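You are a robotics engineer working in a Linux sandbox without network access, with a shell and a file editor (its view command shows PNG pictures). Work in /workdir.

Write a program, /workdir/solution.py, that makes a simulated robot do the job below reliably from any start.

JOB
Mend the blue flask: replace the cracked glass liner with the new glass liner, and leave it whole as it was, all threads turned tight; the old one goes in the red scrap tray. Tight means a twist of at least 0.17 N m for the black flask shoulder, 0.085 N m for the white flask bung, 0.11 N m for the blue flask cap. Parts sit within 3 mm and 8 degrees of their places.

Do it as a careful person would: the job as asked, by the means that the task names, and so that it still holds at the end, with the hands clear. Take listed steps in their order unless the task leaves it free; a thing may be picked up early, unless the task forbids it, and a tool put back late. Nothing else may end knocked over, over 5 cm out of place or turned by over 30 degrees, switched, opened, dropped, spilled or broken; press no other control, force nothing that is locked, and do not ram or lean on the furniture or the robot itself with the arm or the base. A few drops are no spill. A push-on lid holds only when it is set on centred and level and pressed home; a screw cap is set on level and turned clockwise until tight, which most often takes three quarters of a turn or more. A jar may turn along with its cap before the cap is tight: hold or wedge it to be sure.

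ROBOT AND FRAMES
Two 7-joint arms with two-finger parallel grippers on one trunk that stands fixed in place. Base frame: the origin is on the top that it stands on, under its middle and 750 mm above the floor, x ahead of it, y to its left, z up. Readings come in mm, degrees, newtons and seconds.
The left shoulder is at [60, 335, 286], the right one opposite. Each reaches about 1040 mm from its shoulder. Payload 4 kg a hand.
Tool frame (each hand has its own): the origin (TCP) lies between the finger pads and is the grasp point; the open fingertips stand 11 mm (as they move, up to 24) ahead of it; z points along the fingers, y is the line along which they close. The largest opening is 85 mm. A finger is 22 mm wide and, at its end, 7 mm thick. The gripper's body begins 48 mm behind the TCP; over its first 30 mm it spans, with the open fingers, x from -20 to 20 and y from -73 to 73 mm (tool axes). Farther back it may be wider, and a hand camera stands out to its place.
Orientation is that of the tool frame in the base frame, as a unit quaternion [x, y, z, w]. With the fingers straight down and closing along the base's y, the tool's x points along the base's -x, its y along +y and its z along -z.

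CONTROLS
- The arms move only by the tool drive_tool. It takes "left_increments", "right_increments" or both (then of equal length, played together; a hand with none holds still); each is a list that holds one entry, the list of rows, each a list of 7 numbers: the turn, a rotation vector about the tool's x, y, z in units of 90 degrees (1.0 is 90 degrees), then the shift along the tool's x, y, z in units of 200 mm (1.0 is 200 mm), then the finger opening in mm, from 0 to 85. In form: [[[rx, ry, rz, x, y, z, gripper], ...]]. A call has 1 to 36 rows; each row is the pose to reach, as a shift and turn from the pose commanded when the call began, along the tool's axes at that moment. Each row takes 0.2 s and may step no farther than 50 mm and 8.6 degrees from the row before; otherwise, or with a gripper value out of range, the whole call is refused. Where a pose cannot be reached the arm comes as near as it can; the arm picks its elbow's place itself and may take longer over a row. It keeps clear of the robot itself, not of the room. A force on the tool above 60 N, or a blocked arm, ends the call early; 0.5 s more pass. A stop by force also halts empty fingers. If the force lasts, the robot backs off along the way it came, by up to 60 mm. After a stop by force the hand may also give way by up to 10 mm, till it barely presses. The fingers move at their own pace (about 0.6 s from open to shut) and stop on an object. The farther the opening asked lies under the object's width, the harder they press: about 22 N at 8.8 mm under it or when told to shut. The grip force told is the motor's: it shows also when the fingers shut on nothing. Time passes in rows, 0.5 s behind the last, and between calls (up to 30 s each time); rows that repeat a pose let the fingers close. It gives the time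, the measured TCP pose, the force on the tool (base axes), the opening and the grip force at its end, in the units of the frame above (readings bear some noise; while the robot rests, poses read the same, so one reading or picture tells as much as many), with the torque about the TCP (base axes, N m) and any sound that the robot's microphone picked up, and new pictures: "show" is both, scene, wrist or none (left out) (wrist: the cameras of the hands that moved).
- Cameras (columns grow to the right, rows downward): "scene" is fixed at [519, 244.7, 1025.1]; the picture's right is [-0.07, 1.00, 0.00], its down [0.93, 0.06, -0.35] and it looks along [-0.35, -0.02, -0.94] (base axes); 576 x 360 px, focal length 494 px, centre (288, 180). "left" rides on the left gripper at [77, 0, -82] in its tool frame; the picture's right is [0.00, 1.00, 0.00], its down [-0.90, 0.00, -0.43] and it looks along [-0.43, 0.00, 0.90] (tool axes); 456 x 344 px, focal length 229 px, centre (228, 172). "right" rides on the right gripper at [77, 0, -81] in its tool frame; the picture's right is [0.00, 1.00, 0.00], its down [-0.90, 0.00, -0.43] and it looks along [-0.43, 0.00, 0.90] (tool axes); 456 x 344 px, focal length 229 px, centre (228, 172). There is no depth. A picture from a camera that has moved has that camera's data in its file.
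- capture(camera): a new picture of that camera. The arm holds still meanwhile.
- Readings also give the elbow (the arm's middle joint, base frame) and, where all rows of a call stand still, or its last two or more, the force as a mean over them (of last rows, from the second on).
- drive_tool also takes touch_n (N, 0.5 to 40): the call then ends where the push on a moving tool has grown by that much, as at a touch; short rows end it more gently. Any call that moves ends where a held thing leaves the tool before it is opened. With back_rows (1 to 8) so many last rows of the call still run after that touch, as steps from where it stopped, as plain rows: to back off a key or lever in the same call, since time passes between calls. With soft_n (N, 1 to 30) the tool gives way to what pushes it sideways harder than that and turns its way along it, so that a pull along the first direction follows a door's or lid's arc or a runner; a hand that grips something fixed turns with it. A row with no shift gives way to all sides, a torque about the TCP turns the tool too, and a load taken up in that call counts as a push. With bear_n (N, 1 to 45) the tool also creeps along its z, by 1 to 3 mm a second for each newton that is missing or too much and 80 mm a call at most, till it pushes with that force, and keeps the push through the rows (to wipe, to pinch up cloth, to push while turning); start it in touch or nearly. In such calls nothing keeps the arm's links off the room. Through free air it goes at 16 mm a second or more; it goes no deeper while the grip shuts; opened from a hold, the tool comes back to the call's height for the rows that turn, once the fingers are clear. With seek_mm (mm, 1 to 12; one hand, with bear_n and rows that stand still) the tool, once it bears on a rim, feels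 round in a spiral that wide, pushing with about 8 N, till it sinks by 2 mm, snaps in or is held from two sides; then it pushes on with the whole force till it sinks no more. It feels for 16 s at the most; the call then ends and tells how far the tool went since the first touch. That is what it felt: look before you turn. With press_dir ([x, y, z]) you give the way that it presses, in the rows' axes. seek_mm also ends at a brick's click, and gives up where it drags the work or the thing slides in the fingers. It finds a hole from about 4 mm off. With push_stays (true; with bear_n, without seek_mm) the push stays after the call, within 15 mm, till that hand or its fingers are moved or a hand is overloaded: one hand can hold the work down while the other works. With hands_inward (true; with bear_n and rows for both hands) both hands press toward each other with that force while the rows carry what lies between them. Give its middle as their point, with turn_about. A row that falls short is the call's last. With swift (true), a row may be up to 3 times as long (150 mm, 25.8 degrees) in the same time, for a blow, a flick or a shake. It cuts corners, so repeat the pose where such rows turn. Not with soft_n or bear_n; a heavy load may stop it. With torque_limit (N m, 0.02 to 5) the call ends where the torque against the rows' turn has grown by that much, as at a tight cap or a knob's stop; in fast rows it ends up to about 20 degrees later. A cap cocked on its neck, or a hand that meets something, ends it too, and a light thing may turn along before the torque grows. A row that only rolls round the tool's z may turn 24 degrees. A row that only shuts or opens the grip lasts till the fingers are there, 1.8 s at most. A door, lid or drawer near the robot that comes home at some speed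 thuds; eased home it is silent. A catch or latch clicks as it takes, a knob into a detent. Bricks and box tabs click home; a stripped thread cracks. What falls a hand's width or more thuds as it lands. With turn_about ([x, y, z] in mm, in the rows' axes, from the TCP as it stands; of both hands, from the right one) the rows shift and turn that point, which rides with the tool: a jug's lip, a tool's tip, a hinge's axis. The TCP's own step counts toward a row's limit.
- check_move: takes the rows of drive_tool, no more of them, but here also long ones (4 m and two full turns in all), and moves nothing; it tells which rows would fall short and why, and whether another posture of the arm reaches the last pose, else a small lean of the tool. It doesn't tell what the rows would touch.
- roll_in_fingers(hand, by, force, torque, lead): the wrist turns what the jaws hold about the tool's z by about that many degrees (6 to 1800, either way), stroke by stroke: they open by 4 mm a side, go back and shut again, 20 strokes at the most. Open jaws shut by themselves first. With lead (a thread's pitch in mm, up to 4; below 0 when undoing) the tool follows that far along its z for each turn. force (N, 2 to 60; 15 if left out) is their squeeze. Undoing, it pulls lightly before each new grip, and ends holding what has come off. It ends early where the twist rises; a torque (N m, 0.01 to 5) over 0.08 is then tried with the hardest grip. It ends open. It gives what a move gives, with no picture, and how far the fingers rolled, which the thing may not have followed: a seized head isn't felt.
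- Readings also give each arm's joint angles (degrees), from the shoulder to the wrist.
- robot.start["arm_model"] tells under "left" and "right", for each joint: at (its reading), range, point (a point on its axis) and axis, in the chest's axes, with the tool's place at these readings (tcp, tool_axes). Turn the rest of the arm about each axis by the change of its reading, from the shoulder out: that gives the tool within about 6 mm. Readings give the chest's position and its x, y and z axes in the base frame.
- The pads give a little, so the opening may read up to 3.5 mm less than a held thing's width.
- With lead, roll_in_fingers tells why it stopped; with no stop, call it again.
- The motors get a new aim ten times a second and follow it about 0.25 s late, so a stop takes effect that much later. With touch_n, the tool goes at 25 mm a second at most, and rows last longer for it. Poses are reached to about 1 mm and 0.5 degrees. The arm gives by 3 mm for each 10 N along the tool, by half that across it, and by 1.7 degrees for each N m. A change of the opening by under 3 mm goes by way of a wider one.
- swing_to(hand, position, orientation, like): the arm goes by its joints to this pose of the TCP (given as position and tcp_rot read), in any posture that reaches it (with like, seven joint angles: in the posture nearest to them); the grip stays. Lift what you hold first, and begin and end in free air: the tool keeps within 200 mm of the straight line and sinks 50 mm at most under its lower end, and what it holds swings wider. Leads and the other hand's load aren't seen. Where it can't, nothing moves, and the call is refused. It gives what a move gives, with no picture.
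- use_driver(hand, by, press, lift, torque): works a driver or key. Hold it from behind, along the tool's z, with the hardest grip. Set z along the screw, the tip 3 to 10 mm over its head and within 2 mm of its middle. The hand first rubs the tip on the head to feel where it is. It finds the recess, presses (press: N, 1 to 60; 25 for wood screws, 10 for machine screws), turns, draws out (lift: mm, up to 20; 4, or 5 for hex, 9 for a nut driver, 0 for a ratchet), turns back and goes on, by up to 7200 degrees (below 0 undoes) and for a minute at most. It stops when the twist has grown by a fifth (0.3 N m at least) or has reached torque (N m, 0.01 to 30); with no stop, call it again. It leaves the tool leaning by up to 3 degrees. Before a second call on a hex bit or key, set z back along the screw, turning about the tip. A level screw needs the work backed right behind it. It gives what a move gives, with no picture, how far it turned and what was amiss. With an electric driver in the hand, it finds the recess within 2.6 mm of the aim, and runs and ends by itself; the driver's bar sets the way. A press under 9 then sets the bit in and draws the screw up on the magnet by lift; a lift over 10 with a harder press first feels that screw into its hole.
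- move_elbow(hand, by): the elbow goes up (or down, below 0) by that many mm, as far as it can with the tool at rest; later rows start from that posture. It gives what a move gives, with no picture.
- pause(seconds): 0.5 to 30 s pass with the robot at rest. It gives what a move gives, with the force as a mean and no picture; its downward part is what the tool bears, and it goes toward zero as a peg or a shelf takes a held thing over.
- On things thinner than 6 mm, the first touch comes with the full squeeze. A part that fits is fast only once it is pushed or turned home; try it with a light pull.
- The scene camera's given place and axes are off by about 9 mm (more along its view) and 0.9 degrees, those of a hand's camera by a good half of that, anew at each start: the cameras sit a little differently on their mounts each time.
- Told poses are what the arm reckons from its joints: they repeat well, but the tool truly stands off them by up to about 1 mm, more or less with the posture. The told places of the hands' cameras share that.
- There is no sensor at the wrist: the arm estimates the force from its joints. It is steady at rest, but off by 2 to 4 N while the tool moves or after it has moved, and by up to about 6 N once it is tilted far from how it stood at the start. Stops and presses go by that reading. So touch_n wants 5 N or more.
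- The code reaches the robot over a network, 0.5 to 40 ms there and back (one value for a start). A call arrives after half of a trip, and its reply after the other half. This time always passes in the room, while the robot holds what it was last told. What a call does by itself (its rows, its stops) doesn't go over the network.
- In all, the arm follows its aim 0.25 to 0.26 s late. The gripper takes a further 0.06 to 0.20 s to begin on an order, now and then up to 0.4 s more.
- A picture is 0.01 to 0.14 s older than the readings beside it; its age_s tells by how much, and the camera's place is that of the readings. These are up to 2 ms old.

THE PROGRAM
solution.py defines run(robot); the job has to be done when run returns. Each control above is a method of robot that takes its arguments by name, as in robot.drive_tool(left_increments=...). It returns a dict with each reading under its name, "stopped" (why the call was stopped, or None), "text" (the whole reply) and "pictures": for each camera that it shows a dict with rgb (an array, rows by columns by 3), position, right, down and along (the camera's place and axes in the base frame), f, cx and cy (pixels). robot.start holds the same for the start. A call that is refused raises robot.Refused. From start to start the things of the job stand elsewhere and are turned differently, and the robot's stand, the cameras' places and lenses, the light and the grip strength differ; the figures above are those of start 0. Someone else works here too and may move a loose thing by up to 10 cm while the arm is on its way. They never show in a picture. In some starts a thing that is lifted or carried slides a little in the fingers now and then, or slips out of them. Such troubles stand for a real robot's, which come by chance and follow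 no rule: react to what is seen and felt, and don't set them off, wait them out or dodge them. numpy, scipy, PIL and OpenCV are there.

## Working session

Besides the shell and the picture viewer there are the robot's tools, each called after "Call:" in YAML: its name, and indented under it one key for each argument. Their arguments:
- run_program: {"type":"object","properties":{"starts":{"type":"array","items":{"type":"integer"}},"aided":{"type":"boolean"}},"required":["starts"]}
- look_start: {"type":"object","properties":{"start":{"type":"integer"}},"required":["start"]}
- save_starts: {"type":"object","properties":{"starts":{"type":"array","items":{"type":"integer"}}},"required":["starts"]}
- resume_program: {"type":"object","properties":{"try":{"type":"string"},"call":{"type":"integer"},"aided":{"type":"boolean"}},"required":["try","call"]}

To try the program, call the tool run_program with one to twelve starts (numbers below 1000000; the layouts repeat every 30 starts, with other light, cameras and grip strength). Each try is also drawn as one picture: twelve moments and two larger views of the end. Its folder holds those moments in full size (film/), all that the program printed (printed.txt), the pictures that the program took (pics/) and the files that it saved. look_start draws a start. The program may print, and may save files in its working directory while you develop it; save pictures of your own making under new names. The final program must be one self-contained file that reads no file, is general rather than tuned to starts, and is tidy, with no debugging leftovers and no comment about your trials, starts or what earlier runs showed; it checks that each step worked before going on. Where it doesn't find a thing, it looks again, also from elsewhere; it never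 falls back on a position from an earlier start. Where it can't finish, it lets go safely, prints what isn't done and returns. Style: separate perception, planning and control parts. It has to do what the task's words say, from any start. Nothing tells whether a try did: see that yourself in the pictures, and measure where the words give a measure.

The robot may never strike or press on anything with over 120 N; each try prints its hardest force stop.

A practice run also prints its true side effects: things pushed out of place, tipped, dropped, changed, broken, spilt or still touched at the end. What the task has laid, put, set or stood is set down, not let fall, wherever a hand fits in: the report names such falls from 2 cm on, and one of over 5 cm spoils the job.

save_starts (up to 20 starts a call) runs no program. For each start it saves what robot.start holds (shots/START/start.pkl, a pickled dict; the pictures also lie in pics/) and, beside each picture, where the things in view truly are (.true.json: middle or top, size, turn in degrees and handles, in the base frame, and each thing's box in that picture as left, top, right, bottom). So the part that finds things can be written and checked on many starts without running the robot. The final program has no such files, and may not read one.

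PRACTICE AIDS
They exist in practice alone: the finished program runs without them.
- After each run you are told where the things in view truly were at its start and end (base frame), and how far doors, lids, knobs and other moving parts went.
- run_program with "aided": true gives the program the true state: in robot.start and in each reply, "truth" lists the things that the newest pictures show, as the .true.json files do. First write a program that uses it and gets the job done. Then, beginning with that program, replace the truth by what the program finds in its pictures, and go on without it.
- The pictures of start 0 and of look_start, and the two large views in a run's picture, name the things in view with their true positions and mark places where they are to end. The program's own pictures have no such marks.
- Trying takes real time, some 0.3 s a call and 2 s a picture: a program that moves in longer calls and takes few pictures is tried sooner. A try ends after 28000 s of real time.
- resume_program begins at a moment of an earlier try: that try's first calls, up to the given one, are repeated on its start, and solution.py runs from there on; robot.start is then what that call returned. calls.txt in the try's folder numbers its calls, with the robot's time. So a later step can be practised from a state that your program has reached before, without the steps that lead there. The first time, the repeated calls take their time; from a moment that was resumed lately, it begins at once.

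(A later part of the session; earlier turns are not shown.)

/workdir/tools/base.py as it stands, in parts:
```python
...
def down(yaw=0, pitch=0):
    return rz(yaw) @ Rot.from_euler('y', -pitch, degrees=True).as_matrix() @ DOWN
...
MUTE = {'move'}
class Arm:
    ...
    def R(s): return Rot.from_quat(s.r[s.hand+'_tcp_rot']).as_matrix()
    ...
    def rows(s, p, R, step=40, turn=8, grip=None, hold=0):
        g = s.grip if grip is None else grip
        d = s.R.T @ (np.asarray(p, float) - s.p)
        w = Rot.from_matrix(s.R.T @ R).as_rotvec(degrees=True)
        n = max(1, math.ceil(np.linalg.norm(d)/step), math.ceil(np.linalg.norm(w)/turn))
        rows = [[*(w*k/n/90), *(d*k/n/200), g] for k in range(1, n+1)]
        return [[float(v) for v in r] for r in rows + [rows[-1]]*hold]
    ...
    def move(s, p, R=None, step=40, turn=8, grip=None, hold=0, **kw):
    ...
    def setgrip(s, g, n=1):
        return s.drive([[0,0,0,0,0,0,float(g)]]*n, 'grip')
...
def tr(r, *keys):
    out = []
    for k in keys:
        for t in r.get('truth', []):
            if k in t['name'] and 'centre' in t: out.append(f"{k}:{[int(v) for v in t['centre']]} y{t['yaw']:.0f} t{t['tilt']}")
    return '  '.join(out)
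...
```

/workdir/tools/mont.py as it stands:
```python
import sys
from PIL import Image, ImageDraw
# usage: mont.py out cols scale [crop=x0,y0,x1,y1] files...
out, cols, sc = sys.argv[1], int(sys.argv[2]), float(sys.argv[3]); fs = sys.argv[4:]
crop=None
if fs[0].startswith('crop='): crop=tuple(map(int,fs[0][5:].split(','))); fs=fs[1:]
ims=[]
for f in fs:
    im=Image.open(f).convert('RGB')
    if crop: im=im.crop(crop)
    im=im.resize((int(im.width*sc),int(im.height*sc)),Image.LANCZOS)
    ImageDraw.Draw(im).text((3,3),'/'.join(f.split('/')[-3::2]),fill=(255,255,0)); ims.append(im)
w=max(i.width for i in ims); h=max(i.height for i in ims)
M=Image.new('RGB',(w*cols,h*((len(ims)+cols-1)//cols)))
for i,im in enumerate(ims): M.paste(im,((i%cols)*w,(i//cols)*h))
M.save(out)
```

```bash
cd /workdir; for n in 020 021 022; do echo == $n; cat runs/${n}_start22/printed.txt | cut -c1-200 | head -70; done
```

```text
== 020
[104.7] shut right p=[175.0, -99.9, 160.8] yaw=-29.8 F=[-1.0, -0.8, -0.2] T=[0.22, -0.18, 0.22] w=39.6 g=23.5 q7=97.1 
[105.9] move right p=[174.2, -99.1, 210.6] yaw=-29.7 F=[0.0, 1.1, -2.1] T=[-0.22, 0.02, 0.13] w=33.1 g=0.2 q7=86.8  STOP=stopped in row 1 (right hand): the held thing left the tool; the commanded pose
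[105.9] up right p=[174.2, -99.1, 210.6] yaw=-29.7 F=[0.0, 1.1, -2.1] T=[-0.22, 0.02, 0.13] w=33.1 g=0.2 q7=86.8  STOP=stopped in row 1 (right hand): the held thing left the tool; the commanded pose i
       green:[175, -100, 143] y-80 t0  cracked:[176, -100, 91] y-79 t0
[109.4] held right p=[174.2, -99.0, 210.6] yaw=-29.7 F=[-0.2, 1.0, -2.2] T=[-0.17, 0.06, 0.05] w=30.8 g=0.1 q7=86.8 
       green:[175, -100, 143] y-80 t0  cracked:[176, -100, 91] y-79 t0
== 021
trial 37.0
   z=167.7 w=40.5 g=11.0  green:[175, -101, 153] y-76 t0  cracked:[175, -100, 101] y-75 t0
   z=170.2 w=40.5 g=9.6  green:[175, -101, 155] y-76 t0  cracked:[175, -100, 103] y-75 t0
   z=172.7 w=40.5 g=9.3  green:[174, -101, 158] y-76 t0  cracked:[175, -100, 106] y-75 t0
   z=174.6 w=40.5 g=9.3  green:[174, -101, 159] y-76 t0  cracked:[175, -100, 107] y-75 t0
   z=176.4 w=40.5 g=9.4  green:[174, -101, 161] y-76 t0  cracked:[175, -100, 109] y-75 t0
   z=177.7 w=40.5 g=9.9  green:[174, -101, 163] y-76 t0  cracked:[175, -100, 111] y-75 t0
   z=179.9 w=40.5 g=9.5  green:[174, -101, 165] y-76 t0  cracked:[175, -100, 113] y-75 t0
   z=181.6 w=40.5 g=9.0  green:[174, -101, 167] y-76 t0  cracked:[175, -100, 115] y-75 t0
   z=184.8 w=40.5 g=9.2  green:[174, -101, 170] y-76 t0  cracked:[175, -100, 118] y-75 t0
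   z=189.9 w=40.5 g=9.3  green:[174, -101, 175] y-76 t0  cracked:[175, -100, 123] y-75 t0
== 022
trial 37.2
   z=179.1 w=39.1 g=4.4  green:[175, -100, 162] y-77 t0  cracked:[175, -100, 91] y-77 t0
   z=181.3 w=39.1 g=3.6  green:[175, -100, 164] y-77 t0  cracked:[175, -100, 91] y-77 t0
   z=183.2 w=39.1 g=4.3  green:[175, -100, 166] y-77 t0  cracked:[175, -100, 91] y-77 t0
   z=185.2 w=38.4 g=2.5  green:[175, -100, 166] y-77 t0  cracked:[175, -100, 91] y-77 t0
   z=187.4 w=38.4 g=1.9  green:[175, -99, 166] y-77 t0  cracked:[175, -100, 91] y-77 t0
   z=189.6 w=38.4 g=1.3  green:[175, -99, 165] y-77 t0  cracked:[175, -100, 91] y-77 t0
   z=190.9 w=37.3 g=0.1 LEFT green:[175, -100, 143] y-78 t0  cracked:[175, -100, 91] y-77 t0
   z=192.9 w=37.3 g=0.0  green:[175, -100, 143] y-78 t0  cracked:[175, -100, 91] y-77 t0
   z=194.8 w=37.3 g=0.1  green:[175, -100, 143] y-78 t0  cracked:[175, -100, 91] y-77 t0
   z=201.1 w=37.3 g=0.0  green:[175, -100, 143] y-78 t0  cracked:[175, -100, 91] y-77 t0
trial 36.4
   z=178.9 w=39.6 g=6.3  green:[175, -100, 162] y-77 t0  cracked:[176, -100, 91] y-77 t0
   z=180.8 w=39.6 g=6.9  green:[175, -99, 164] y-77 t0  cracked:[176, -100, 91] y-77 t0
   z=182.9 w=38.9 g=4.9  green:[175, -99, 166] y-77 t0  cracked:[176, -100, 91] y-77 t0
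   z=185.1 w=38.0 g=3.0  green:[175, -99, 166] y-77 t0  cracked:[176, -100, 91] y-77 t0
   z=187.1 w=38.4 g=3.3  green:[175, -99, 166] y-77 t1  cracked:[176, -100, 91] y-77 t0
   z=189.0 w=38.4 g=3.6  green:[175, -99, 165] y-76 t2  cracked:[176, -100, 91] y-77 t0
   z=190.9 w=36.3 g=0.0  green:[176, -100, 143] y-76 t1  cracked:[176, -100, 91] y-77 t0
   z=190.9 w=36.3 g=0.1 LEFT green:[176, -100, 143] y-76 t0  cracked:[176, -100, 91] y-77 t0
   z=193.2 w=36.3 g=0.0  green:[176, -100, 143] y-76 t0  cracked:[176, -100, 91] y-77 t0
   z=199.2 w=36.3 g=0.2  green:[176, -100, 143] y-76 t0  cracked:[176, -100, 91] y-77 t0
trial 35.5
   z=179.7 w=39.1 g=8.5  green:[176, -100, 163] y-76 t0  cracked:[175, -100, 91] y-76 t0
   z=181.7 w=39.1 g=8.5  green:[176, -100, 165] y-76 t0  cracked:[175, -99, 91] y-76 t0
   z=184.1 w=36.8 g=2.1  green:[175, -100, 166] y-75 t1  cracked:[175, -99, 91] y-76 t0
   z=185.6 w=36.3 g=2.5 LEFT green:[175, -100, 167] y-76 t1  cracked:[175, -99, 91] y-76 t0
   z=187.9 w=36.1 g=0.3  green:[175, -100, 169] y-75 t2  cracked:[175, -100, 91] y-76 t0
   z=189.1 w=36.1 g=0.6  green:[175, -100, 169] y-76 t0  cracked:[175, -100, 91] y-76 t0
   z=191.7 w=36.1 g=0.9  green:[176, -99, 170] y-76 t0  cracked:[175, -100, 91] y-76 t0
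   z=193.5 w=36.1 g=1.4  green:[175, -99, 171] y-76 t1  cracked:[175, -100, 91] y-76 t0
   z=195.6 w=35.2 g=0.0  green:[175, -99, 165] y-75 t9  cracked:[175, -100, 91] y-76 t0
   z=201.9 w=35.2 g=0.0  green:[175, -100, 143] y-76 t0  cracked:[175, -100, 91] y-76 t0
```

```bash
cd /workdir; head -60 runs/017_start22/printed.txt | cut -c1-220; ls runs/022_start22/pics | head -50; ls view
```

```text
[75.1] move right p=[290.2, 10.2, 39.3] yaw=-13.3 F=[-0.5, 0.0, -1.0] T=[-0.11, 0.02, 0.27] w=63.7 g=19.8 q7=162.5  STOP=stopped in row 9 (right hand): the force on the tool changed by as much as was asked; the 
[75.1] down right p=[290.2, 10.2, 39.3] yaw=-13.3 F=[-0.5, 0.0, -1.0] T=[-0.11, 0.02, 0.27] w=63.7 g=19.8 q7=162.5  STOP=stopped in row 9 (right hand): the force on the tool changed by as much as was asked; the 
[76.2] grip right p=[290.2, 10.1, 39.2] yaw=-13.3 F=[0.2, -0.7, -1.0] T=[0.03, 0.12, 0.19] w=80.0 g=0.0 q7=162.6 
       cap:[289, 11, 51] y-174 t0  shoulder:[289, 11, 26] y-174 t0
[78.6] grip right p=[290.1, 10.9, 172.9] yaw=-13.3 F=[-0.1, -1.3, -0.9] T=[0.24, 0.03, 0.14] w=55.9 g=0.0 q7=150.7 
[83.5] grip right p=[175.0, -99.5, 162.7] yaw=-30.1 F=[0.0, 0.0, -0.3] T=[0.03, 0.13, 0.12] w=39.6 g=24.0 q7=133.5 
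       green:[175, -100, 143] y-79 t0  yellow:[175, -100, 153] y-79 t0  orange:[175, -100, 164] y-79 t0  cracked:[175, -100, 91] y-79 t0
       green:[175, -100, 143] y-79 t0  yellow:[175, -100, 195] y-79 t0  orange:[175, -99, 205] y-79 t0  cracked:[175, -100, 91] y-79 t0
       yellow:[301, -130, 194] y-79 t0  orange:[300, -130, 204] y-79 t0
[91.7] move right p=[299.6, -130.0, 22.6] yaw=-30.1 F=[-0.3, -1.3, 0.5] T=[-0.05, -0.17, 0.1] w=39.6 g=22.6 q7=157.0  STOP=stopped in row 7 (right hand): the force on the tool changed by as much as was asked; the 
[91.7] down right p=[299.6, -130.0, 22.6] yaw=-30.1 F=[-0.3, -1.3, 0.5] T=[-0.05, -0.17, 0.1] w=39.6 g=22.6 q7=157.0  STOP=stopped in row 7 (right hand): the force on the tool changed by as much as was asked; the 
[92.6] grip right p=[299.6, -130.0, 22.6] yaw=-30.1 F=[0.2, -1.4, -0.1] T=[0.06, -0.07, 0.08] w=54.5 g=0.1 q7=157.0 
       yellow:[300, -130, 5] y-77 t0  orange:[300, -130, 16] y-76 t0
       green:[175, -100, 143] y-79 t0  yellow:[300, -130, 5] y-77 t0  orange:[300, -130, 16] y-76 t0
       new glass liner [223.0, -239.0, 75.0] [53.0, 53.0, 150.0] -40.0 0 [0.0, 150.0]
       green buffer ring [175.0, -100.0, 143.0] [40.0, 40.0, 9.0] -79.0 0 [139.0, 148.0]
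       yellow centring ring [300.0, -130.0, 5.0] [40.0, 40.0, 10.0] -77.0 0 [0.0, 10.0]
       orange lip seal [300.0, -130.0, 16.0] [40.0, 40.0, 11.0] -76.0 0 [10.0, 21.0]
       black flask shoulder [289.0, 11.0, 26.0] [64.0, 64.0, 52.0] -174.0 0 [0.0, 53.0]
       blue flask cap [289.0, 11.0, 51.0] [60.0, 60.0, 48.0] -174.0 0 [27.0, 75.0]
       cracked glass liner [175.0, -100.0, 91.0] [53.0, 53.0, 150.0] -79.0 0 [16.0, 166.0]
       scrap tray [215.0, 142.0, 4.0] [194.0, 134.0] -63.0
       blue flask case [175.0, -99.0, 69.0] [60.0, 60.0, 122.0] -79.0 0 [8.0, 130.0]
       red scrap tray [215.0, 142.0, 18.0] [200.0, 140.0, 35.0] -63.0 0 [0.0, 35.0]
[99.2] grip right p=[174.3, -99.8, 166.7] yaw=-29.5 F=[-0.5, 0.0, -0.9] T=[-0.13, -0.16, 0.19] w=39.6 g=23.9 q7=95.8 
[101.6] up right p=[175.3, -100.0, 199.2] yaw=-29.7 F=[-0.1, -0.1, -2.0] T=[-0.1, -0.06, 0.12] w=36.1 g=21.4 q7=89.0 
       cracked:[175, -100, 100] y-78 t0  case:[175, -100, 69] y-79 t0
[102.6] move right p=[175.2, -100.5, 212.0] yaw=-29.8 F=[-0.4, 0.0, -1.5] T=[-0.03, -0.07, 0.11] w=0.0 g=19.2 q7=86.8  STOP=stopped in row 3 (right hand): the held thing left the tool; the commanded pose is now the
[102.6] up right p=[175.2, -100.5, 212.0] yaw=-29.8 F=[-0.4, 0.0, -1.5] T=[-0.03, -0.07, 0.11] w=0.0 g=19.2 q7=86.8  STOP=stopped in row 3 (right hand): the held thing left the tool; the commanded pose is now the
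       cracked:[175, -99, 91] y-78 t0  case:[175, -100, 69] y-79 t0
[107.4] move right p=[189.4, -21.6, 244.0] yaw=-29.8 F=[0.6, 0.6, -1.9] T=[-0.03, 0.08, 0.01] w=0.0 g=19.2 q7=56.1  STOP=stopped in row 7 (right hand): the arm was blocked; the commanded pose is now the measured
    >> stops so far: 1
105_right.json
105_right.png
107_right.json
107_right.png
108_right.json
108_right.png
109_right.json
109_right.png
110_right.json
110_right.png
111_right.json
111_right.png
112_right.json
112_right.png
113_right.json
113_right.png
114_right.json
114_right.png
116_right.json
116_right.png
121_right.json
121_right.png
122_right.json
122_right.png
123_right.json
123_right.png
125_right.json
125_right.png
126_right.json
126_right.png
127_right.json
127_right.png
128_right.json
128_right.png
129_right.json
129_right.png
130_right.json
130_right.png
131_right.json
131_right.png
137_right.json
137_right.png
138_right.json
138_right.png
139_right.json
139_right.png
140_right.json
140_right.png
141_right.json
141_right.png
a.png
m0.png
m1.png
m2.png
```

```bash
cd /workdir; for n in 018 019; do echo == $n; cat runs/${n}_start22/printed.txt | cut -c1-170 | head -50; done; python tools/mont.py view/m0.png 3 1.4 crop=128,130,328,330 runs/022_start22/pics/{125,129,131,137,139,140}_right.png
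```

```text
== 018
[104.8] grip right p=[174.9, -99.4, 162.6] yaw=-29.7 F=[-0.7, -0.4, -0.9] T=[0.17, -0.07, 0.09] w=39.6 g=14.1 q7=97.4 
       green:[175, -99, 143] y-79 t1  cracked:[175, -100, 91] y-79 t0
[105.7] up right p=[175.2, -100.1, 169.1] yaw=-29.7 F=[-0.3, 0.9, -2.3] T=[-0.24, 0.03, 0.19] w=39.6 g=13.7 q7=95.9 
       green:[175, -100, 150] y-79 t1  cracked:[175, -100, 91] y-79 t0
[106.6] up right p=[175.0, -99.5, 174.0] yaw=-29.8 F=[0.1, 1.4, -0.8] T=[-0.26, -0.13, 0.18] w=39.6 g=14.2 q7=94.7 
       green:[175, -100, 154] y-79 t1  cracked:[175, -100, 91] y-79 t0
[107.7] up right p=[174.7, -99.9, 179.2] yaw=-29.7 F=[0.0, 1.6, -0.4] T=[-0.3, 0.24, 0.13] w=39.6 g=13.7 q7=93.4 
       green:[175, -100, 160] y-79 t1  cracked:[175, -100, 91] y-79 t0
[108.9] up right p=[175.4, -99.5, 186.0] yaw=-29.7 F=[-0.9, -1.3, -0.7] T=[0.11, -0.18, 0.05] w=36.8 g=7.5 q7=92.2 
       green:[176, -100, 166] y-79 t0  cracked:[175, -99, 91] y-79 t0
[110.3] move right p=[174.8, -99.7, 192.5] yaw=-29.7 F=[-0.1, 0.1, -0.2] T=[-0.23, -0.1, 0.16] w=34.0 g=0.9 q7=90.7  STOP=stopped in row 3 (right hand): the held thing le
[110.3] up right p=[174.8, -99.7, 192.5] yaw=-29.7 F=[-0.1, 0.1, -0.2] T=[-0.23, -0.1, 0.16] w=34.0 g=0.9 q7=90.7  STOP=stopped in row 3 (right hand): the held thing left
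       green:[175, -100, 170] y-79 t1  cracked:[175, -100, 91] y-79 t0
[111.4] up right p=[174.9, -99.6, 199.5] yaw=-29.7 F=[-0.1, -0.6, -1.1] T=[0.11, -0.01, -0.04] w=34.0 g=0.0 q7=89.5 
       green:[175, -100, 143] y-78 t0  cracked:[175, -100, 91] y-79 t0
       new glass liner [223.0, -239.0, 75.0] [53.0, 53.0, 150.0] -40.0 0 [0.0, 150.0]
       green buffer ring [175.0, -100.0, 143.0] [40.0, 40.0, 9.0] -78.0 0 [139.0, 148.0]
       yellow centring ring [300.0, -130.0, 5.0] [40.0, 40.0, 10.0] -77.0 0 [0.0, 10.0]
       orange lip seal [300.0, -130.0, 16.0] [40.0, 40.0, 11.0] -76.0 0 [10.0, 21.0]
       black flask shoulder [289.0, 11.0, 26.0] [64.0, 64.0, 52.0] -174.0 0 [0.0, 53.0]
       blue flask cap [289.0, 11.0, 51.0] [60.0, 60.0, 48.0] -174.0 0 [27.0, 75.0]
       cracked glass liner [175.0, -100.0, 91.0] [53.0, 53.0, 150.0] -79.0 0 [16.0, 166.0]
       scrap tray [215.0, 142.0, 4.0] [194.0, 134.0] -63.0
       blue flask case [175.0, -100.0, 69.0] [60.0, 60.0, 122.0] -79.0 0 [8.0, 130.0]
       red scrap tray [215.0, 142.0, 18.0] [200.0, 140.0, 35.0] -63.0 0 [0.0, 35.0]
       address label [205.0, 430.0, 75.0] [60.0, 85.0, 0.0] -90.0 0 [74.0, 76.0]
       label feeder [246.0, 430.0, 38.0] [120.0, 118.0, 75.0] -90.0 0 [0.0, 75.0]
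       brown mailer right lid wing [310.0, 666.0, 2.0] [[322.0, 639.0, 2.0]] turns [-1.0, 0.0, 0.0] [308.0, 693.0, 2.0] 0.0 [90.0, 0.0]
       brown mailer right back ear [212.0, 657.0, 2.0] [[209.0, 636.0, 2.0]] turns [-1.0, 0.0, 0.0] [214.0, 685.0, 2.0] 0.0 [90.0, 0.0]
== 019
trial 160.5 38
[104.2] shut right p=[174.9, -99.9, 160.8] yaw=-29.8 F=[-1.0, -0.8, -0.6] T=[0.14, -0.23, 0.22] w=39.6 g=2.6 q7=97.1 
[106.0] move right p=[174.8, -99.7, 192.8] yaw=-29.8 F=[0.0, 0.8, -2.2] T=[-0.21, 0.02, 0.02] w=37.5 g=0.0 q7=90.1  STOP=stopped in row 4 (right hand): the held thing lef
[106.0] up right p=[174.8, -99.7, 192.8] yaw=-29.8 F=[0.0, 0.8, -2.2] T=[-0.21, 0.02, 0.02] w=37.5 g=0.0 q7=90.1  STOP=stopped in row 4 (right hand): the held thing left 
       green:[176, -99, 143] y-77 t0  cracked:[175, -100, 91] y-79 t0
[109.5] held right p=[174.8, -99.7, 192.8] yaw=-29.8 F=[-0.4, 0.9, -2.3] T=[-0.15, -0.03, 0.07] w=37.5 g=0.1 q7=90.1 
       green:[176, -99, 143] y-77 t0  cracked:[175, -100, 91] y-79 t0
[111.7] move right p=[174.8, -99.2, 169.7] yaw=-29.8 F=[0.0, -0.4, 1.5] T=[0.17, -0.05, 0.06] w=38.0 g=0.0 q7=94.9  STOP=stopped in row 8 (right hand): the force on the t
[111.7] down right p=[174.8, -99.2, 169.7] yaw=-29.8 F=[0.0, -0.4, 1.5] T=[0.17, -0.05, 0.06] w=38.0 g=0.0 q7=94.9  STOP=stopped in row 8 (right hand): the force on the t
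       green:[176, -100, 143] y-77 t0
trial 160.5 36
[116.6] shut right p=[174.9, -99.5, 161.0] yaw=-29.9 F=[0.1, -0.7, 0.0] T=[0.0, -0.06, 0.13] w=39.1 g=7.5 q7=96.2 
[118.3] move right p=[175.0, -99.8, 193.2] yaw=-29.9 F=[-0.1, 0.5, -0.5] T=[-0.04, 0.06, 0.0] w=36.3 g=0.5 q7=89.8  STOP=stopped in row 4 (right hand): the held thing lef
[118.3] up right p=[175.0, -99.8, 193.2] yaw=-29.9 F=[-0.1, 0.5, -0.5] T=[-0.04, 0.06, 0.0] w=36.3 g=0.5 q7=89.8  STOP=stopped in row 4 (right hand): the held thing left 
       green:[175, -100, 169] y-78 t0  cracked:[175, -100, 91] y-78 t0
[121.9] held right p=[175.1, -99.9, 193.2] yaw=-29.9 F=[-0.6, 0.4, -0.2] T=[-0.05, -0.01, 0.11] w=36.3 g=1.0 q7=89.9 
       green:[175, -100, 169] y-78 t0  cracked:[175, -100, 91] y-78 t0
[123.2] move right p=[175.6, -99.0, 186.1] yaw=-29.9 F=[-0.1, 0.1, -1.8] T=[-0.12, -0.08, 0.26] w=38.4 g=3.4 q7=91.1  STOP=stopped in row 4 (right hand): the force on the
[123.2] down right p=[175.6, -99.0, 186.1] yaw=-29.9 F=[-0.1, 0.1, -1.8] T=[-0.12, -0.08, 0.26] w=38.4 g=3.4 q7=91.1  STOP=stopped in row 4 (right hand): the force on the
       green:[175, -100, 143] y-77 t0
trial 160.5 33
[128.5] shut right p=[174.6, -98.8, 161.1] yaw=-29.9 F=[0.1, 0.1, 0.3] T=[-0.02, -0.06, 0.04] w=39.1 g=14.0 q7=94.5 
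[129.8] up right p=[175.4, -100.0, 192.2] yaw=-29.9 F=[-1.2, 0.5, -1.4] T=[-0.19, -0.16, 0.12] w=36.1 g=7.6 q7=89.0 
       green:[175, -100, 173] y-77 t0  cracked:[175, -100, 96] y-77 t0
[133.3] held right p=[175.5, -100.1, 192.7] yaw=-29.9 F=[-1.0, 0.0, 0.2] T=[-0.07, -0.17, 0.2] w=33.6 g=1.4 q7=89.0 
       green:[176, -100, 170] y-76 t0  cracked:[175, -100, 91] y-77 t0
[134.0] move right p=[175.4, -99.9, 192.3] yaw=-29.9 F=[-0.3, 0.2, 0.8] T=[-0.21, 0.05, -0.12] w=33.1 g=1.0 q7=89.0  STOP=stopped in row 1 (right hand): the held thing le
[134.0] down right p=[175.4, -99.9, 192.3] yaw=-29.9 F=[-0.3, 0.2, 0.8] T=[-0.21, 0.05, -0.12] w=33.1 g=1.0 q7=89.0  STOP=stopped in row 1 (right hand): the held thing le
       green:[176, -100, 143] y-78 t0
trial 160.5 28
[139.0] shut right p=[175.0, -99.2, 160.8] yaw=-29.9 F=[-0.6, -0.4, -0.5] T=[0.15, -0.03, 0.05] w=39.1 g=24.5 q7=95.3 
[141.0] up right p=[174.6, -99.8, 192.5] yaw=-30.0 F=[-0.2, -0.4, -0.6] T=[0.18, 0.17, 0.11] w=36.1 g=18.4 q7=88.7 
       green:[176, -101, 173] y-77 t0  cracked:[175, -100, 98] y-77 t1
[144.5] held right p=[174.7, -99.8, 192.5] yaw=-30.0 F=[-0.1, -0.9, -1.1] T=[0.22, 0.03, 0.16] w=35.6 g=18.1 q7=88.6 
       green:[176, -101, 173] y-76 t1  cracked:[175, -100, 97] y-76 t1
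[145.7] move right p=[174.7, -99.1, 186.4] yaw=-30.0 F=[-0.4, 0.5, -1.1] T=[-0.01, 0.0, 0.16] w=36.1 g=18.5 q7=89.5  STOP=stopped in row 3 (right hand): the force on the 
[145.7] down right p=[174.7, -99.1, 186.4] yaw=-30.0 F=[-0.4, 0.5, -1.1] T=[-0.01, 0.0, 0.16] w=36.1 g=18.5 q7=89.5  STOP=stopped in row 3 (right hand): the force on the 
       green:[175, -100, 143] y-76 t0
```

View /workdir/view/m0.png

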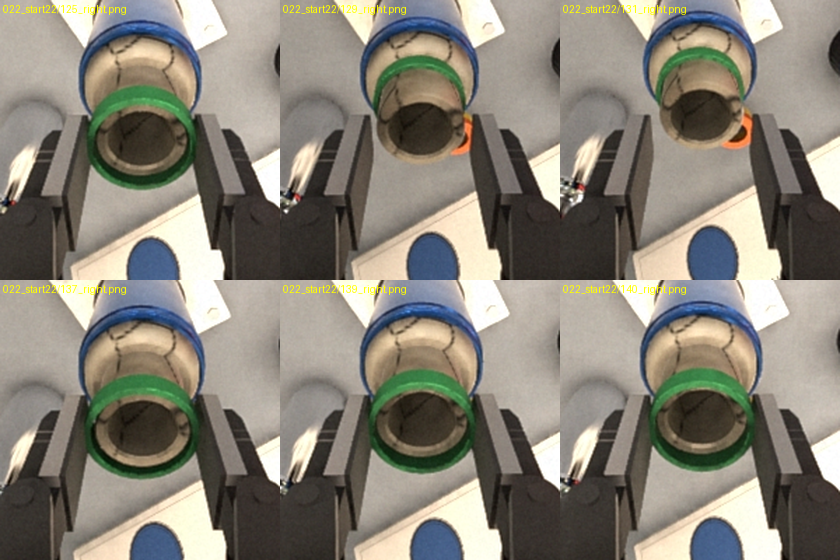

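```bash
cd /workdir; cat > tools/e4.py <<'EOF'
MUTE |= {'grip', 'drive'}
def run(robot):
    a = Arm(robot, 'right'); b = Arm(robot, 'left')
    F = np.array([175,-99.7,0.]); R = down(-30)
    b.move([340,200,450], down(0)); b.move([300,560,420], down(30))
    a.setgrip(46); a.move(F+[0,0,165], R, step=20)
    z0 = 159.5
    def go(rows, tag='', **kw):
        a.r = robot.drive_tool(right_increments=[[[float(v) for v in r] for r in rows]], show='wrist', **kw); a.grip = rows[-1][6]
        print(f"   {tag} p={a.p} w={a.r['right_grip_width']} g={a.r['right_grasp_force']} {a.r['stopped'][:60] if a.r['stopped'] else ''}", tr(a.r,'green','cracked'))
    def up(d, g): return [0,0,0,0,0,-d/200,g]
    def green(): 
        t = [t for t in a.r['truth'] if 'green' in t['name']]
        return t[0]['centre'] if t else None
    def begin(g):
        a.setgrip(46); a.move(F+[0,0,z0+10], R, step=20); a.move(F+[0,0,z0], R); a.move(F+[0,0,z0], R); a.setgrip(g)
    def t1():
        begin(37.2); go([up(100,37.2), up(100,30), up(100,30)], swift=True)
    def t2():
        begin(33); go([up(120,33), up(120,33)], swift=True)
    def t3():
        begin(28); go([up(8*k,28) for k in range(1,5)]); go([up(0,37.5), up(0,37.5), up(0,30), up(0,30)]); go([up(10,30)])
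    def t4():
        begin(34); go([up(10,34), up(19,34)])
        go([[6/90,0,0,0,0,0,34],[12/90,0,0,0,0,0,34]], 'tilt', turn_about=[0,0,16.])
        d = a.R.T @ np.array([0,0,1.])
        for k in range(5): go([[0,0,0,*(d*3/200),34]])
        go([[0,0,0,*(d*10/200),34]])
    def t5():
        begin(33); go([up(8*k,33) for k in range(1,5)]); go([up(0,33)]*5); go([up(0,33)]*5); go([up(3,33)]); go([up(10,33)])
    for t in (t1, t2, t3, t4, t5):
        print(t.__name__); t()
        go([up(0,a.grip)]*3, 'hold')
        g = green()
        if g and g[2] > 172:
            print('  OFF; put back')
            off = a.p - np.array(g); a.move(a.p+[0,0,5], R); go([up(0,a.grip)])
            g = green(); off = a.p - np.array(g)
            a.move(F+[0,0,171.5]+off, R, step=10); go([up(0,a.grip)], 'over')
            go([up(0,46)], 'open'); go([up(0,46)], 'open'); g = green()
        if not g or g[2] > 146: print('not restored'); return
        a.setgrip(46); a.move(F+[0,0,190], R)
EOF
cat tools/base.py tools/e4.py > solution.py
```

```text
(no output)
```

Call:
resume_program:
  try: "017_start22"
  call: 77
  aided: true

```text
start 22: the program ran to its end; ended at 111 s after 11 calls; force stops 0; side effects: none; picture: runs/023_start22/film.png
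truly, at the start (base frame, mm): new glass liner middle [223.0, -239.0, 75.0], turned -40.0 degrees; black flask shoulder middle [175.0, -100.0, 146.0], turned -90.0 degrees; blue flask cap middle [175.0, -100.0, 171.0], turned -90.0 degrees; scrap tray top [215.0, 142.0, 4.0], turned -63.0 degrees; flask leaflet middle [481.0, -115.0, 133.0], turned -81.0 degrees; blue flask case middle [175.0, -100.0, 69.0], turned -90.0 degrees
truly, at the end (base frame, mm): new glass liner middle [223.0, -239.0, 75.0], turned -40.0 degrees; green buffer ring middle [183.0, -92.0, 160.0], turned -66.0 degrees; yellow centring ring middle [300.0, -130.0, 5.0], turned -77.0 degrees; orange lip seal middle [300.0, -130.0, 16.0], turned -76.0 degrees; black flask shoulder middle [289.0, 11.0, 26.0], turned -174.0 degrees; blue flask cap middle [289.0, 11.0, 51.0], turned -174.0 degrees; cracked glass liner middle [175.0, -99.0, 91.0], turned -79.0 degrees; scrap tray top [215.0, 142.0, 4.0], turned -63.0 degrees; blue flask case middle [175.0, -99.0, 69.0], turned -79.0 degrees; flask leaflet middle [481.0, -115.0, 133.0], turned -81.0 degrees; red scrap tray middle [215.0, 142.0, 18.0], turned -63.0 degrees; address label middle [205.0, 430.0, 75.0], turned -90.0 degrees; label feeder middle [246.0, 430.0, 38.0], turned -90.0 degrees; mailer leaflet middle [539.0, 470.0, 133.0], turned -90.0 degrees; brown mailer right lid wing middle [310.0, 666.0, 2.0], turned to 0.0 degrees (shut 90.0, open 0.0); brown mailer right back ear middle [212.0, 657.0, 2.0], turned to 0.0 degrees (shut 90.0, open 0.0)
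truly, parts that move: brown mailer right lid wing turns from 90 (shut) to 0 (open) degrees: 0 at the start, 0 to 0 on the way, 0 at the end; brown mailer right back ear turns from 90 (shut) to 0 (open) degrees: 0 at the start, 0 to 0 on the way, 0 at the end
t1
    p=[174.5 -99.6 259.5] w=29.9 g=0.0  green:[183, -92, 160] y-66 t57  cracked:[175, -99, 91] y-79 t0
   hold p=[174.5 -99.6 259.5] w=29.9 g=0.1  green:[183, -92, 160] y-66 t57  cracked:[175, -99, 91] y-79 t0
not restored
```

```bash
cd /workdir; sed -i 's/for t in (t1, t2, t3, t4, t5):/for t in (t5, t3, t4, t2):/' tools/e4.py; cat tools/base.py tools/e4.py > solution.py
```

```text
(no output)
```

Call:
resume_program:
  try: "017_start22"
  call: 77
  aided: true

```text
start 22: the program ran to its end; ended at 137 s after 42 calls; force stops 0; side effects: none; picture: runs/024_start22/film.png
truly, at the start (base frame, mm): new glass liner middle [223.0, -239.0, 75.0], turned -40.0 degrees; black flask shoulder middle [175.0, -100.0, 146.0], turned -90.0 degrees; blue flask cap middle [175.0, -100.0, 171.0], turned -90.0 degrees; scrap tray top [215.0, 142.0, 4.0], turned -63.0 degrees; flask leaflet middle [481.0, -115.0, 133.0], turned -81.0 degrees; blue flask case middle [175.0, -100.0, 69.0], turned -90.0 degrees
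truly, at the end (base frame, mm): new glass liner middle [223.0, -239.0, 75.0], turned -40.0 degrees; green buffer ring middle [173.0, -103.0, 163.0], turned -71.0 degrees; yellow centring ring middle [300.0, -130.0, 5.0], turned -77.0 degrees; orange lip seal middle [300.0, -130.0, 16.0], turned -76.0 degrees; black flask shoulder middle [289.0, 11.0, 26.0], turned -174.0 degrees; blue flask cap middle [289.0, 11.0, 51.0], turned -174.0 degrees; cracked glass liner middle [175.0, -100.0, 91.0], turned -75.0 degrees; scrap tray top [215.0, 142.0, 4.0], turned -63.0 degrees; blue flask case middle [175.0, -100.0, 69.0], turned -79.0 degrees; red scrap tray middle [215.0, 142.0, 18.0], turned -63.0 degrees; flask leaflet middle [481.0, -115.0, 133.0], turned -81.0 degrees; address label middle [205.0, 430.0, 75.0], turned -90.0 degrees; label feeder middle [246.0, 430.0, 38.0], turned -90.0 degrees; mailer leaflet middle [539.0, 470.0, 133.0], turned -90.0 degrees; brown mailer right lid wing middle [310.0, 666.0, 2.0], turned to 0.0 degrees (shut 90.0, open 0.0); brown mailer right back ear middle [212.0, 657.0, 2.0], turned to 0.0 degrees (shut 90.0, open 0.0)
truly, parts that move: brown mailer right lid wing turns from 90 (shut) to 0 (open) degrees: 0 at the start, 0 to 0 on the way, 0 at the end; brown mailer right back ear turns from 90 (shut) to 0 (open) degrees: 0 at the start, 0 to 0 on the way, 0 at the end
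t5
    p=[175.2 -99.9 190.8] w=36.8 g=7.3  green:[175, -100, 173] y-78 t0  cracked:[175, -100, 96] y-79 t0
    p=[175.4 -99.7 190.6] w=48.3 g=1.3 stopped in row 2 (right hand): the held thing left the tool; green:[175, -100, 143] y-78 t1  cracked:[175, -100, 91] y-78 t0
    p=[175.4 -99.8 190.9] w=32.9 g=0.1  green:[175, -99, 143] y-78 t0  cracked:[175, -100, 91] y-78 t0
    p=[ 175.3 -100.   194. ] w=32.9 g=0.1  green:[175, -99, 143] y-78 t0  cracked:[175, -100, 91] y-78 t0
    p=[175.6 -99.8 203.4] w=32.9 g=0.1  green:[175, -99, 143] y-78 t0  cracked:[175, -100, 91] y-78 t0
   hold p=[ 175.5 -100.1  203.1] w=32.9 g=0.1  green:[175, -99, 143] y-78 t0  cracked:[175, -100, 91] y-78 t0
t3
    p=[175.  -99.7 191.9] w=36.8 g=18.7  green:[175, -100, 174] y-77 t1  cracked:[175, -100, 99] y-77 t0
    p=[175.  -99.7 191.6] w=29.9 g=0.1  green:[175, -100, 143] y-72 t0  cracked:[175, -100, 91] y-75 t0
    p=[174.5 -99.1 202.2] w=29.9 g=0.0  green:[175, -100, 143] y-72 t0  cracked:[175, -100, 91] y-75 t0
   hold p=[175.1 -99.7 202.3] w=29.9 g=0.1  green:[175, -100, 143] y-72 t0  cracked:[175, -100, 91] y-75 t0
t4
    p=[ 175.  -100.2  179. ] w=39.1 g=12.0  green:[176, -101, 162] y-73 t0  cracked:[175, -100, 91] y-75 t0
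   tilt p=[176.1 -96.4 178.7] w=39.1 g=11.3  green:[175, -100, 162] y-72 t12  cracked:[175, -100, 91] y-75 t0
    p=[176.1 -96.5 181.5] w=39.1 g=12.0  green:[175, -100, 165] y-72 t12  cracked:[175, -100, 91] y-75 t0
    p=[176.5 -97.2 184.9] w=39.1 g=11.9  green:[175, -101, 168] y-72 t12  cracked:[175, -100, 91] y-75 t0
    p=[176.5 -97.1 187.3] w=34.5 g=1.4 stopped in row 1 (right hand): the held thing left the tool; green:[174, -100, 169] y-75 t8  cracked:[174, -101, 91] y-75 t1
    p=[176.3 -97.4 189.9] w=34.7 g=1.4  green:[174, -101, 171] y-75 t6  cracked:[175, -101, 92] y-75 t1
    p=[176.6 -97.  193. ] w=34.0 g=0.3  green:[173, -102, 167] y-74 t14  cracked:[175, -100, 91] y-75 t0
    p=[176.6 -97.3 202.9] w=34.0 g=0.1  green:[173, -102, 163] y-72 t33  cracked:[175, -100, 91] y-75 t0
   hold p=[176.7 -97.2 202.9] w=34.0 g=0.1  green:[173, -103, 163] y-71 t34  cracked:[175, -100, 91] y-75 t0
not restored
```

```bash
cd /workdir; cat > tools/e5.py <<'EOF'
MUTE |= {'grip', 'drive'}
def run(robot):
    a = Arm(robot, 'right'); b = Arm(robot, 'left')
    F = np.array([175,-99.7,0.]); R = down(-30)
    b.move([340,200,450], down(0)); b.move([300,560,420], down(30))
    a.setgrip(46); a.move(F+[0,0,165], R, step=20)
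    z0 = 159.5; dep = z0-143.5
    def go(rows, tag='', **kw):
        a.r = robot.drive_tool(right_increments=[[[float(v) for v in r] for r in rows]], show='wrist', **kw); a.grip = rows[-1][6]
        ring = a.p + a.R[:,2]*dep
        print(f"   {tag} ring@={ring.round(1)} w={a.r['right_grip_width']} g={a.r['right_grasp_force']} {a.r['stopped'][:60] if a.r['stopped'] else ''}", tr(a.r,'green','cracked'))
    def up(d, g): return [0,0,0,0,0,-d/200,g]
    def green(): 
        t = [t for t in a.r['truth'] if 'green' in t['name']]
        return t[0]['centre'] if t else None
    def begin(g):
        a.setgrip(46); a.move(F+[0,0,z0+10], R, step=20); a.move(F+[0,0,z0], R); a.move(F+[0,0,z0], R); a.setgrip(g)
    def pose(zc, th, s):
        Rt = R @ Rot.from_euler('x', th, degrees=True).as_matrix()
        low = -Rt[:,2].copy(); low[2] = 0; low /= max(1e-6, np.linalg.norm(low))
        c = F + [0,0,zc] + low*s
        return c - Rt[:,2]*dep, Rt
    def path(pts, g, tag=''):
        rows = []
        for zc, th, s in pts:
            p, Rt = pose(zc, th, s)
            rows.append([*(Rot.from_matrix(a.R.T@Rt).as_rotvec(degrees=True)/90), *(a.R.T@(p-a.p)/200), g])
        go(rows, tag+str(pts[-1]))
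    def peel(g):
        begin(g)
        path([(150,0,0),(156,5,0),(160,11,0.3),(163,16,1),(165,20,2)], g)
        for pt in [(167,22,4),(169,22,6),(171,22,8),(174,22,10),(180,22,12)]: path([pt], g)
        path([(185,15,10),(190,8,5),(190,0,0)], g)
    for g in (34, 30, 36):
        print('peel', g); peel(g)
        go([up(0,a.grip)]*10, 'hold')
        c = green()
        if c and c[2] > 172:
            print('  OFF')
            P = np.array([240,-60,0.]); a.move(P+[0,0,190], R); go([up(0,a.grip)], 'carried')
            a.move(P+[0,0,35], R); a.move(P+[0,0,18], R, step=2, touch_n=5); go([up(0,a.grip)], 'low'); print(a.p)
            zt = a.p[2]
            go([up(0,46)], 'open'); go([up(-0,46)], 'open')
            c = green(); 
            a.move([c[0],c[1],zt+0.7], R); go([up(0,37)], 'regrip'); go([up(10,37)], 'lift'); go([up(40,37)], 'lift')
            a.move([c[0],c[1],200], R); a.move(F+[0,0,200], R); go([up(0,a.grip)], 'over')
            c = green(); print(a.p, c)
            for z in (192,189,187,185,180,170,162): 
                a.move(F+[0,0,z], R); go([up(0,a.grip)], f'z{z}')
            go([up(0,46)], 'open'); go([up(0,46)], 'open'); c = green()
        if not c or c[2] > 146: print('not restored'); return
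        a.setgrip(46); a.move(F+[0,0,190], R)
EOF
cat tools/base.py tools/e5.py > solution.py
```

```text
(no output)
```

Call:
resume_program:
  try: "017_start22"
  call: 77
  aided: true

```text
start 22: the program ran to its end; ended at 116 s after 17 calls; force stops 0; side effects: none; picture: runs/025_start22/film.png
truly, at the start (base frame, mm): new glass liner middle [223.0, -239.0, 75.0], turned -40.0 degrees; black flask shoulder middle [175.0, -100.0, 146.0], turned -90.0 degrees; blue flask cap middle [175.0, -100.0, 171.0], turned -90.0 degrees; scrap tray top [215.0, 142.0, 4.0], turned -63.0 degrees; flask leaflet middle [481.0, -115.0, 133.0], turned -81.0 degrees; blue flask case middle [175.0, -100.0, 69.0], turned -90.0 degrees
truly, at the end (base frame, mm): new glass liner middle [223.0, -239.0, 75.0], turned -40.0 degrees; green buffer ring middle [177.0, -95.0, 163.0], turned -71.0 degrees; orange lip seal middle [300.0, -130.0, 16.0], turned -76.0 degrees; black flask shoulder middle [289.0, 11.0, 26.0], turned -174.0 degrees; blue flask cap middle [289.0, 11.0, 51.0], turned -174.0 degrees; cracked glass liner middle [175.0, -99.0, 91.0], turned -78.0 degrees; scrap tray top [215.0, 142.0, 4.0], turned -63.0 degrees; blue flask case middle [175.0, -99.0, 69.0], turned -79.0 degrees; red scrap tray middle [215.0, 142.0, 18.0], turned -63.0 degrees; flask leaflet middle [481.0, -115.0, 133.0], turned -81.0 degrees; address label middle [205.0, 430.0, 75.0], turned -90.0 degrees; label feeder middle [246.0, 430.0, 38.0], turned -90.0 degrees; mailer leaflet middle [539.0, 470.0, 133.0], turned -90.0 degrees; brown mailer right lid wing middle [310.0, 666.0, 2.0], turned to 0.0 degrees (shut 90.0, open 0.0); brown mailer right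 back ear middle [212.0, 657.0, 2.0], turned to 0.0 degrees (shut 90.0, open 0.0)
truly, parts that move: brown mailer right lid wing turns from 90 (shut) to 0 (open) degrees: 0 at the start, 0 to 0 on the way, 0 at the end; brown mailer right back ear turns from 90 (shut) to 0 (open) degrees: 0 at the start, 0 to 0 on the way, 0 at the end
peel 34
   (165, 20, 2) ring@=[175.3 -97.9 164.4] w=39.6 g=13.7  green:[175, -98, 164] y-77 t20  cracked:[175, -99, 91] y-78 t0
   (167, 22, 4) ring@=[177.1 -95.9 167.3] w=39.6 g=14.2  green:[176, -96, 167] y-77 t22  cracked:[175, -99, 91] y-78 t0
   (169, 22, 6) ring@=[178.5 -94.9 168.8] w=39.6 g=13.2  green:[178, -95, 168] y-77 t22  cracked:[175, -99, 91] y-78 t0
   (171, 22, 8) ring@=[179.3 -93.  170.7] w=38.0 g=9.6  green:[179, -93, 169] y-77 t22  cracked:[175, -99, 91] y-78 t0
   (174, 22, 10) ring@=[179.4 -91.2 173.8] w=38.4 g=1.9 stopped in row 1 (right hand): the held thing left the tool; green:[178, -93, 168] y-76 t17  cracked:[175, -99, 91] y-78 t0
   (180, 22, 12) ring@=[180.7 -89.  180.2] w=33.6 g=0.0  green:[177, -95, 163] y-71 t36  cracked:[175, -99, 91] y-78 t0
   (190, 0, 0) ring@=[ 174.8 -100.   189.7] w=33.6 g=0.1  green:[177, -95, 163] y-71 t36  cracked:[175, -99, 91] y-78 t0
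   hold ring@=[ 174.7 -100.   189.7] w=33.6 g=0.1  green:[177, -95, 163] y-71 t36  cracked:[175, -99, 91] y-78 t0
not restored
```

```bash
cd /workdir; ls runs/025_start22/pics; python tools/mont.py view/m0.png 3 1.9 crop=148,140,308,300 $(ls runs/025_start22/pics/*_right.png | tail -8 | head -6)
```

```text
107_right.json
107_right.png
108_right.json
108_right.png
109_right.json
109_right.png
110_right.json
110_right.png
111_right.json
111_right.png
112_right.json
112_right.png
114_right.json
114_right.png
115_right.json
115_right.png
```

View /workdir/view/m0.png

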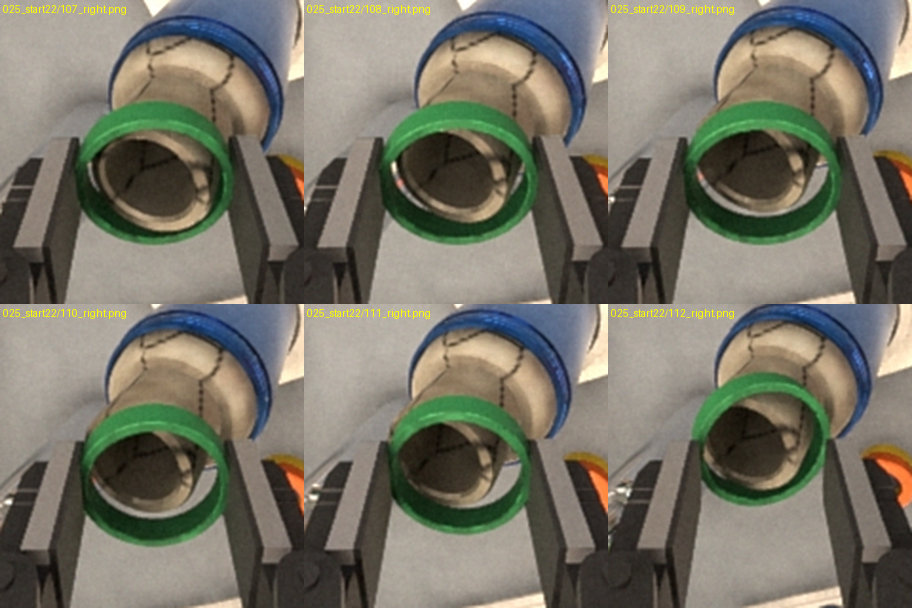

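```bash
cd /workdir; cat > tools/e6.py <<'EOF'
MUTE |= {'grip', 'drive', 'pause'}
def run(robot):
    a = Arm(robot, 'right'); b = Arm(robot, 'left')
    F = np.array([175,-99.7,0.]); R = down(-30)
    b.move([340,200,450], down(0)); b.move([300,560,420], down(30))
    a.setgrip(46); a.move(F+[0,0,165], R, step=20)
    z0 = 159.5
    def go(z, g, tag='', n=1, hold=0, pic=False, **kw):
        d = a.R.T @ (F+[0,0,z]-a.p)/200
        rows = [[0,0,0,*(d*min(k,n)/n),g] for k in range(1,n+hold+1)]
        a.r = robot.drive_tool(right_increments=[[[float(v) for v in r] for r in rows]], show='wrist' if pic else 'none', **kw); a.grip = g
        print(f"   {tag} z={a.p[2]} w={a.r['right_grip_width']} g={a.r['right_grasp_force']} {a.r['stopped'][:60] if a.r['stopped'] else ''}", tr(a.r,'green','cracked') if pic else '')
    def green(): 
        t = [t for t in a.r['truth'] if 'green' in t['name']]
        return t[0]['centre'] if t else None
    def begin(g):
        a.setgrip(46); a.move(F+[0,0,z0+10], R, step=20); a.move(F+[0,0,z0], R); a.move(F+[0,0,z0], R); a.setgrip(g)
    for g in (34.5, 33.5, 35.0, 34.0):
        print('trial', g); begin(g)
        go(178, g, n=2); go(188, g, n=1, hold=2, pic=True)
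        z = 188
        for k in range(6):
            if a.r['right_grip_width'] < g+0.9: break
            z += 1; go(z, g, hold=3, pic=True)
        go(186, g, 'down', n=2, pic=True)
        go(200, g, 'up', n=3, pic=True)
        c = green()
        if c and c[2] > 174:
            print('  OFF')
            go(260, g, 'up', n=3, hold=10, pic=True)
            c = green(); go(a.p[2]-c[2]+171, g, 'back', n=4, pic=True)
            go(a.p[2], 38, 'open38', hold=2, pic=True); go(a.p[2]-6, 38, 'down', n=3, pic=True); go(161, 38, 'down', n=3, pic=True)
        go(a.p[2], 46, 'open', hold=2, pic=True); c = green()
        if not c or c[2] > 146: print('not restored'); return
EOF
cat tools/base.py tools/e6.py > solution.py
```

```text
(no output)
```

Call:
resume_program:
  try: "017_start22"
  call: 77
  aided: true

```text
start 22: the program crashed; ended at 117 s after 18 calls; force stops 0; side effects: none; picture: runs/026_start22/film.png
truly, at the start (base frame, mm): new glass liner middle [223.0, -239.0, 75.0], turned -40.0 degrees; black flask shoulder middle [175.0, -100.0, 146.0], turned -90.0 degrees; blue flask cap middle [175.0, -100.0, 171.0], turned -90.0 degrees; scrap tray top [215.0, 142.0, 4.0], turned -63.0 degrees; flask leaflet middle [481.0, -115.0, 133.0], turned -81.0 degrees; blue flask case middle [175.0, -100.0, 69.0], turned -90.0 degrees
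truly, at the end (base frame, mm): new glass liner middle [223.0, -239.0, 75.0], turned -40.0 degrees; green buffer ring middle [214.0, -33.0, 9.0], turned -70.0 degrees; yellow centring ring middle [300.0, -130.0, 5.0], turned -77.0 degrees; orange lip seal middle [300.0, -130.0, 16.0], turned -76.0 degrees; black flask shoulder middle [289.0, 11.0, 26.0], turned -174.0 degrees; blue flask cap middle [289.0, 11.0, 51.0], turned -174.0 degrees; cracked glass liner middle [175.0, -100.0, 91.0], turned -79.0 degrees; scrap tray top [215.0, 142.0, 4.0], turned -63.0 degrees; blue flask case middle [175.0, -100.0, 69.0], turned -79.0 degrees; address label middle [205.0, 430.0, 75.0], turned -90.0 degrees; label feeder middle [246.0, 430.0, 38.0], turned -90.0 degrees; mailer leaflet middle [539.0, 470.0, 133.0], turned -90.0 degrees; brown mailer right lid wing middle [310.0, 666.0, 2.0], turned to 0.0 degrees (shut 90.0, open 0.0); brown mailer right back ear middle [212.0, 657.0, 2.0], turned to 0.0 degrees (shut 90.0, open 0.0); flask leaflet middle [481.0, -115.0, 133.0], turned -81.0 degrees
truly, parts that move: brown mailer right lid wing turns from 90 (shut) to 0 (open) degrees: 0 at the start, 0 to 0 on the way, 0 at the end; brown mailer right back ear turns from 90 (shut) to 0 (open) degrees: 0 at the start, 0 to 0 on the way, 0 at the end
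trial 34.5
    z=178.2 w=39.6 g=11.1  
    z=187.6 w=34.7 g=0.9  green:[175, -100, 170] y-78 t2  cracked:[175, -100, 91] y-79 t0
   down z=187.6 w=34.7 g=0.7 stopped in row 1 (right hand): the held thing left the tool; green:[175, -100, 170] y-78 t1  cracked:[175, -100, 91] y-79 t0
   up z=200.2 w=34.7 g=0.5  green:[174, -99, 179] y-78 t1  cracked:[175, -100, 91] y-79 t0
  OFF
   up z=260.0 w=34.5 g=0.1  green:[214, -33, 9] y-70 t15  cracked:[175, -100, 91] y-79 t0
   back z=422.2 w=34.5 g=0.1  green:[214, -33, 9] y-70 t15  cracked:[175, -100, 91] y-79 t0
   open38 z=421.8 w=38.4 g=0.2  green:[214, -33, 9] y-70 t15  cracked:[175, -100, 91] y-79 t0
   down z=415.7 w=38.4 g=0.1  green:[214, -33, 9] y-70 t15  cracked:[175, -100, 91] y-79 t0
Traceback (most recent call last):
  File "solution.py", line 132, in run
    go(a.p[2], 38, 'open38', hold=2, pic=True); go(a.p[2]-6, 38, 'down', n=3, pic=True); go(161, 38, 'down', n=3, pic=True)
                                                                                         ~~^^^^^^^^^^^^^^^^^^^^^^^^^^^^^^^^
  File "solution.py", line 111, in go
    a.r = robot.drive_tool(right_increments=[[[float(v) for v in r] for r in rows]], show='wrist' if pic else 'none', **kw); a.grip = g
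          ~~~~~~~~~~~~~~~~^^^^^^^^^^^^^^^^^^^^^^^^^^^^^^^^^^^^^^^^^^^^^^^^^^^^^^^^^^^^^^^^^^^^^^^^^^^^^^^^^^^^^^^^^^^^^^^^^
Refused: row 1 steps farther than a row can; nothing moved
```

```bash
cd /workdir; python - <<'EOF'
s=open('tools/e6.py').read()
i=s.index("    for g in (34.5")
s=s[:i]+'''    for g, h in ((34.5, 0), (34.5, 22), (33.5, 12), (35.0, 28)):
        print('trial', g, h); begin(g)
        go(178, g, n=2); go(188, g, n=1, hold=2, pic=True)
        z = 188
        for k in range(6):
            if a.r['right_grip_width'] < g+0.9: break
            z += 1; go(z, g, hold=3, pic=True)
        go(z, g, 'still'); go(z, h, 'squeeze', hold=3, pic=True)
        go(192, h, 'up', n=1, pic=True)
        c = green()
        if c and c[2] > 172:
            print('  OFF')
            go(193, h, 'up', n=1, hold=14, pic=True)
            c = green()
            if c[2] < 165: print('lost'); return
            go(a.p[2]-c[2]+170.5, h, 'back', n=2, pic=True)
            go(a.p[2], 38, 'open38', hold=2, pic=True); go(a.p[2]-6, 38, 'down', n=3, pic=True); go(165, 38, 'down', n=3, pic=True)
        go(a.p[2], 46, 'open', hold=2, pic=True); c = green()
        if not c or c[2] > 146: print('not restored'); return
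'''
open('tools/e6.py','w').write(s)
EOF
cat tools/base.py tools/e6.py > solution.py
```

```text
(no output)
```

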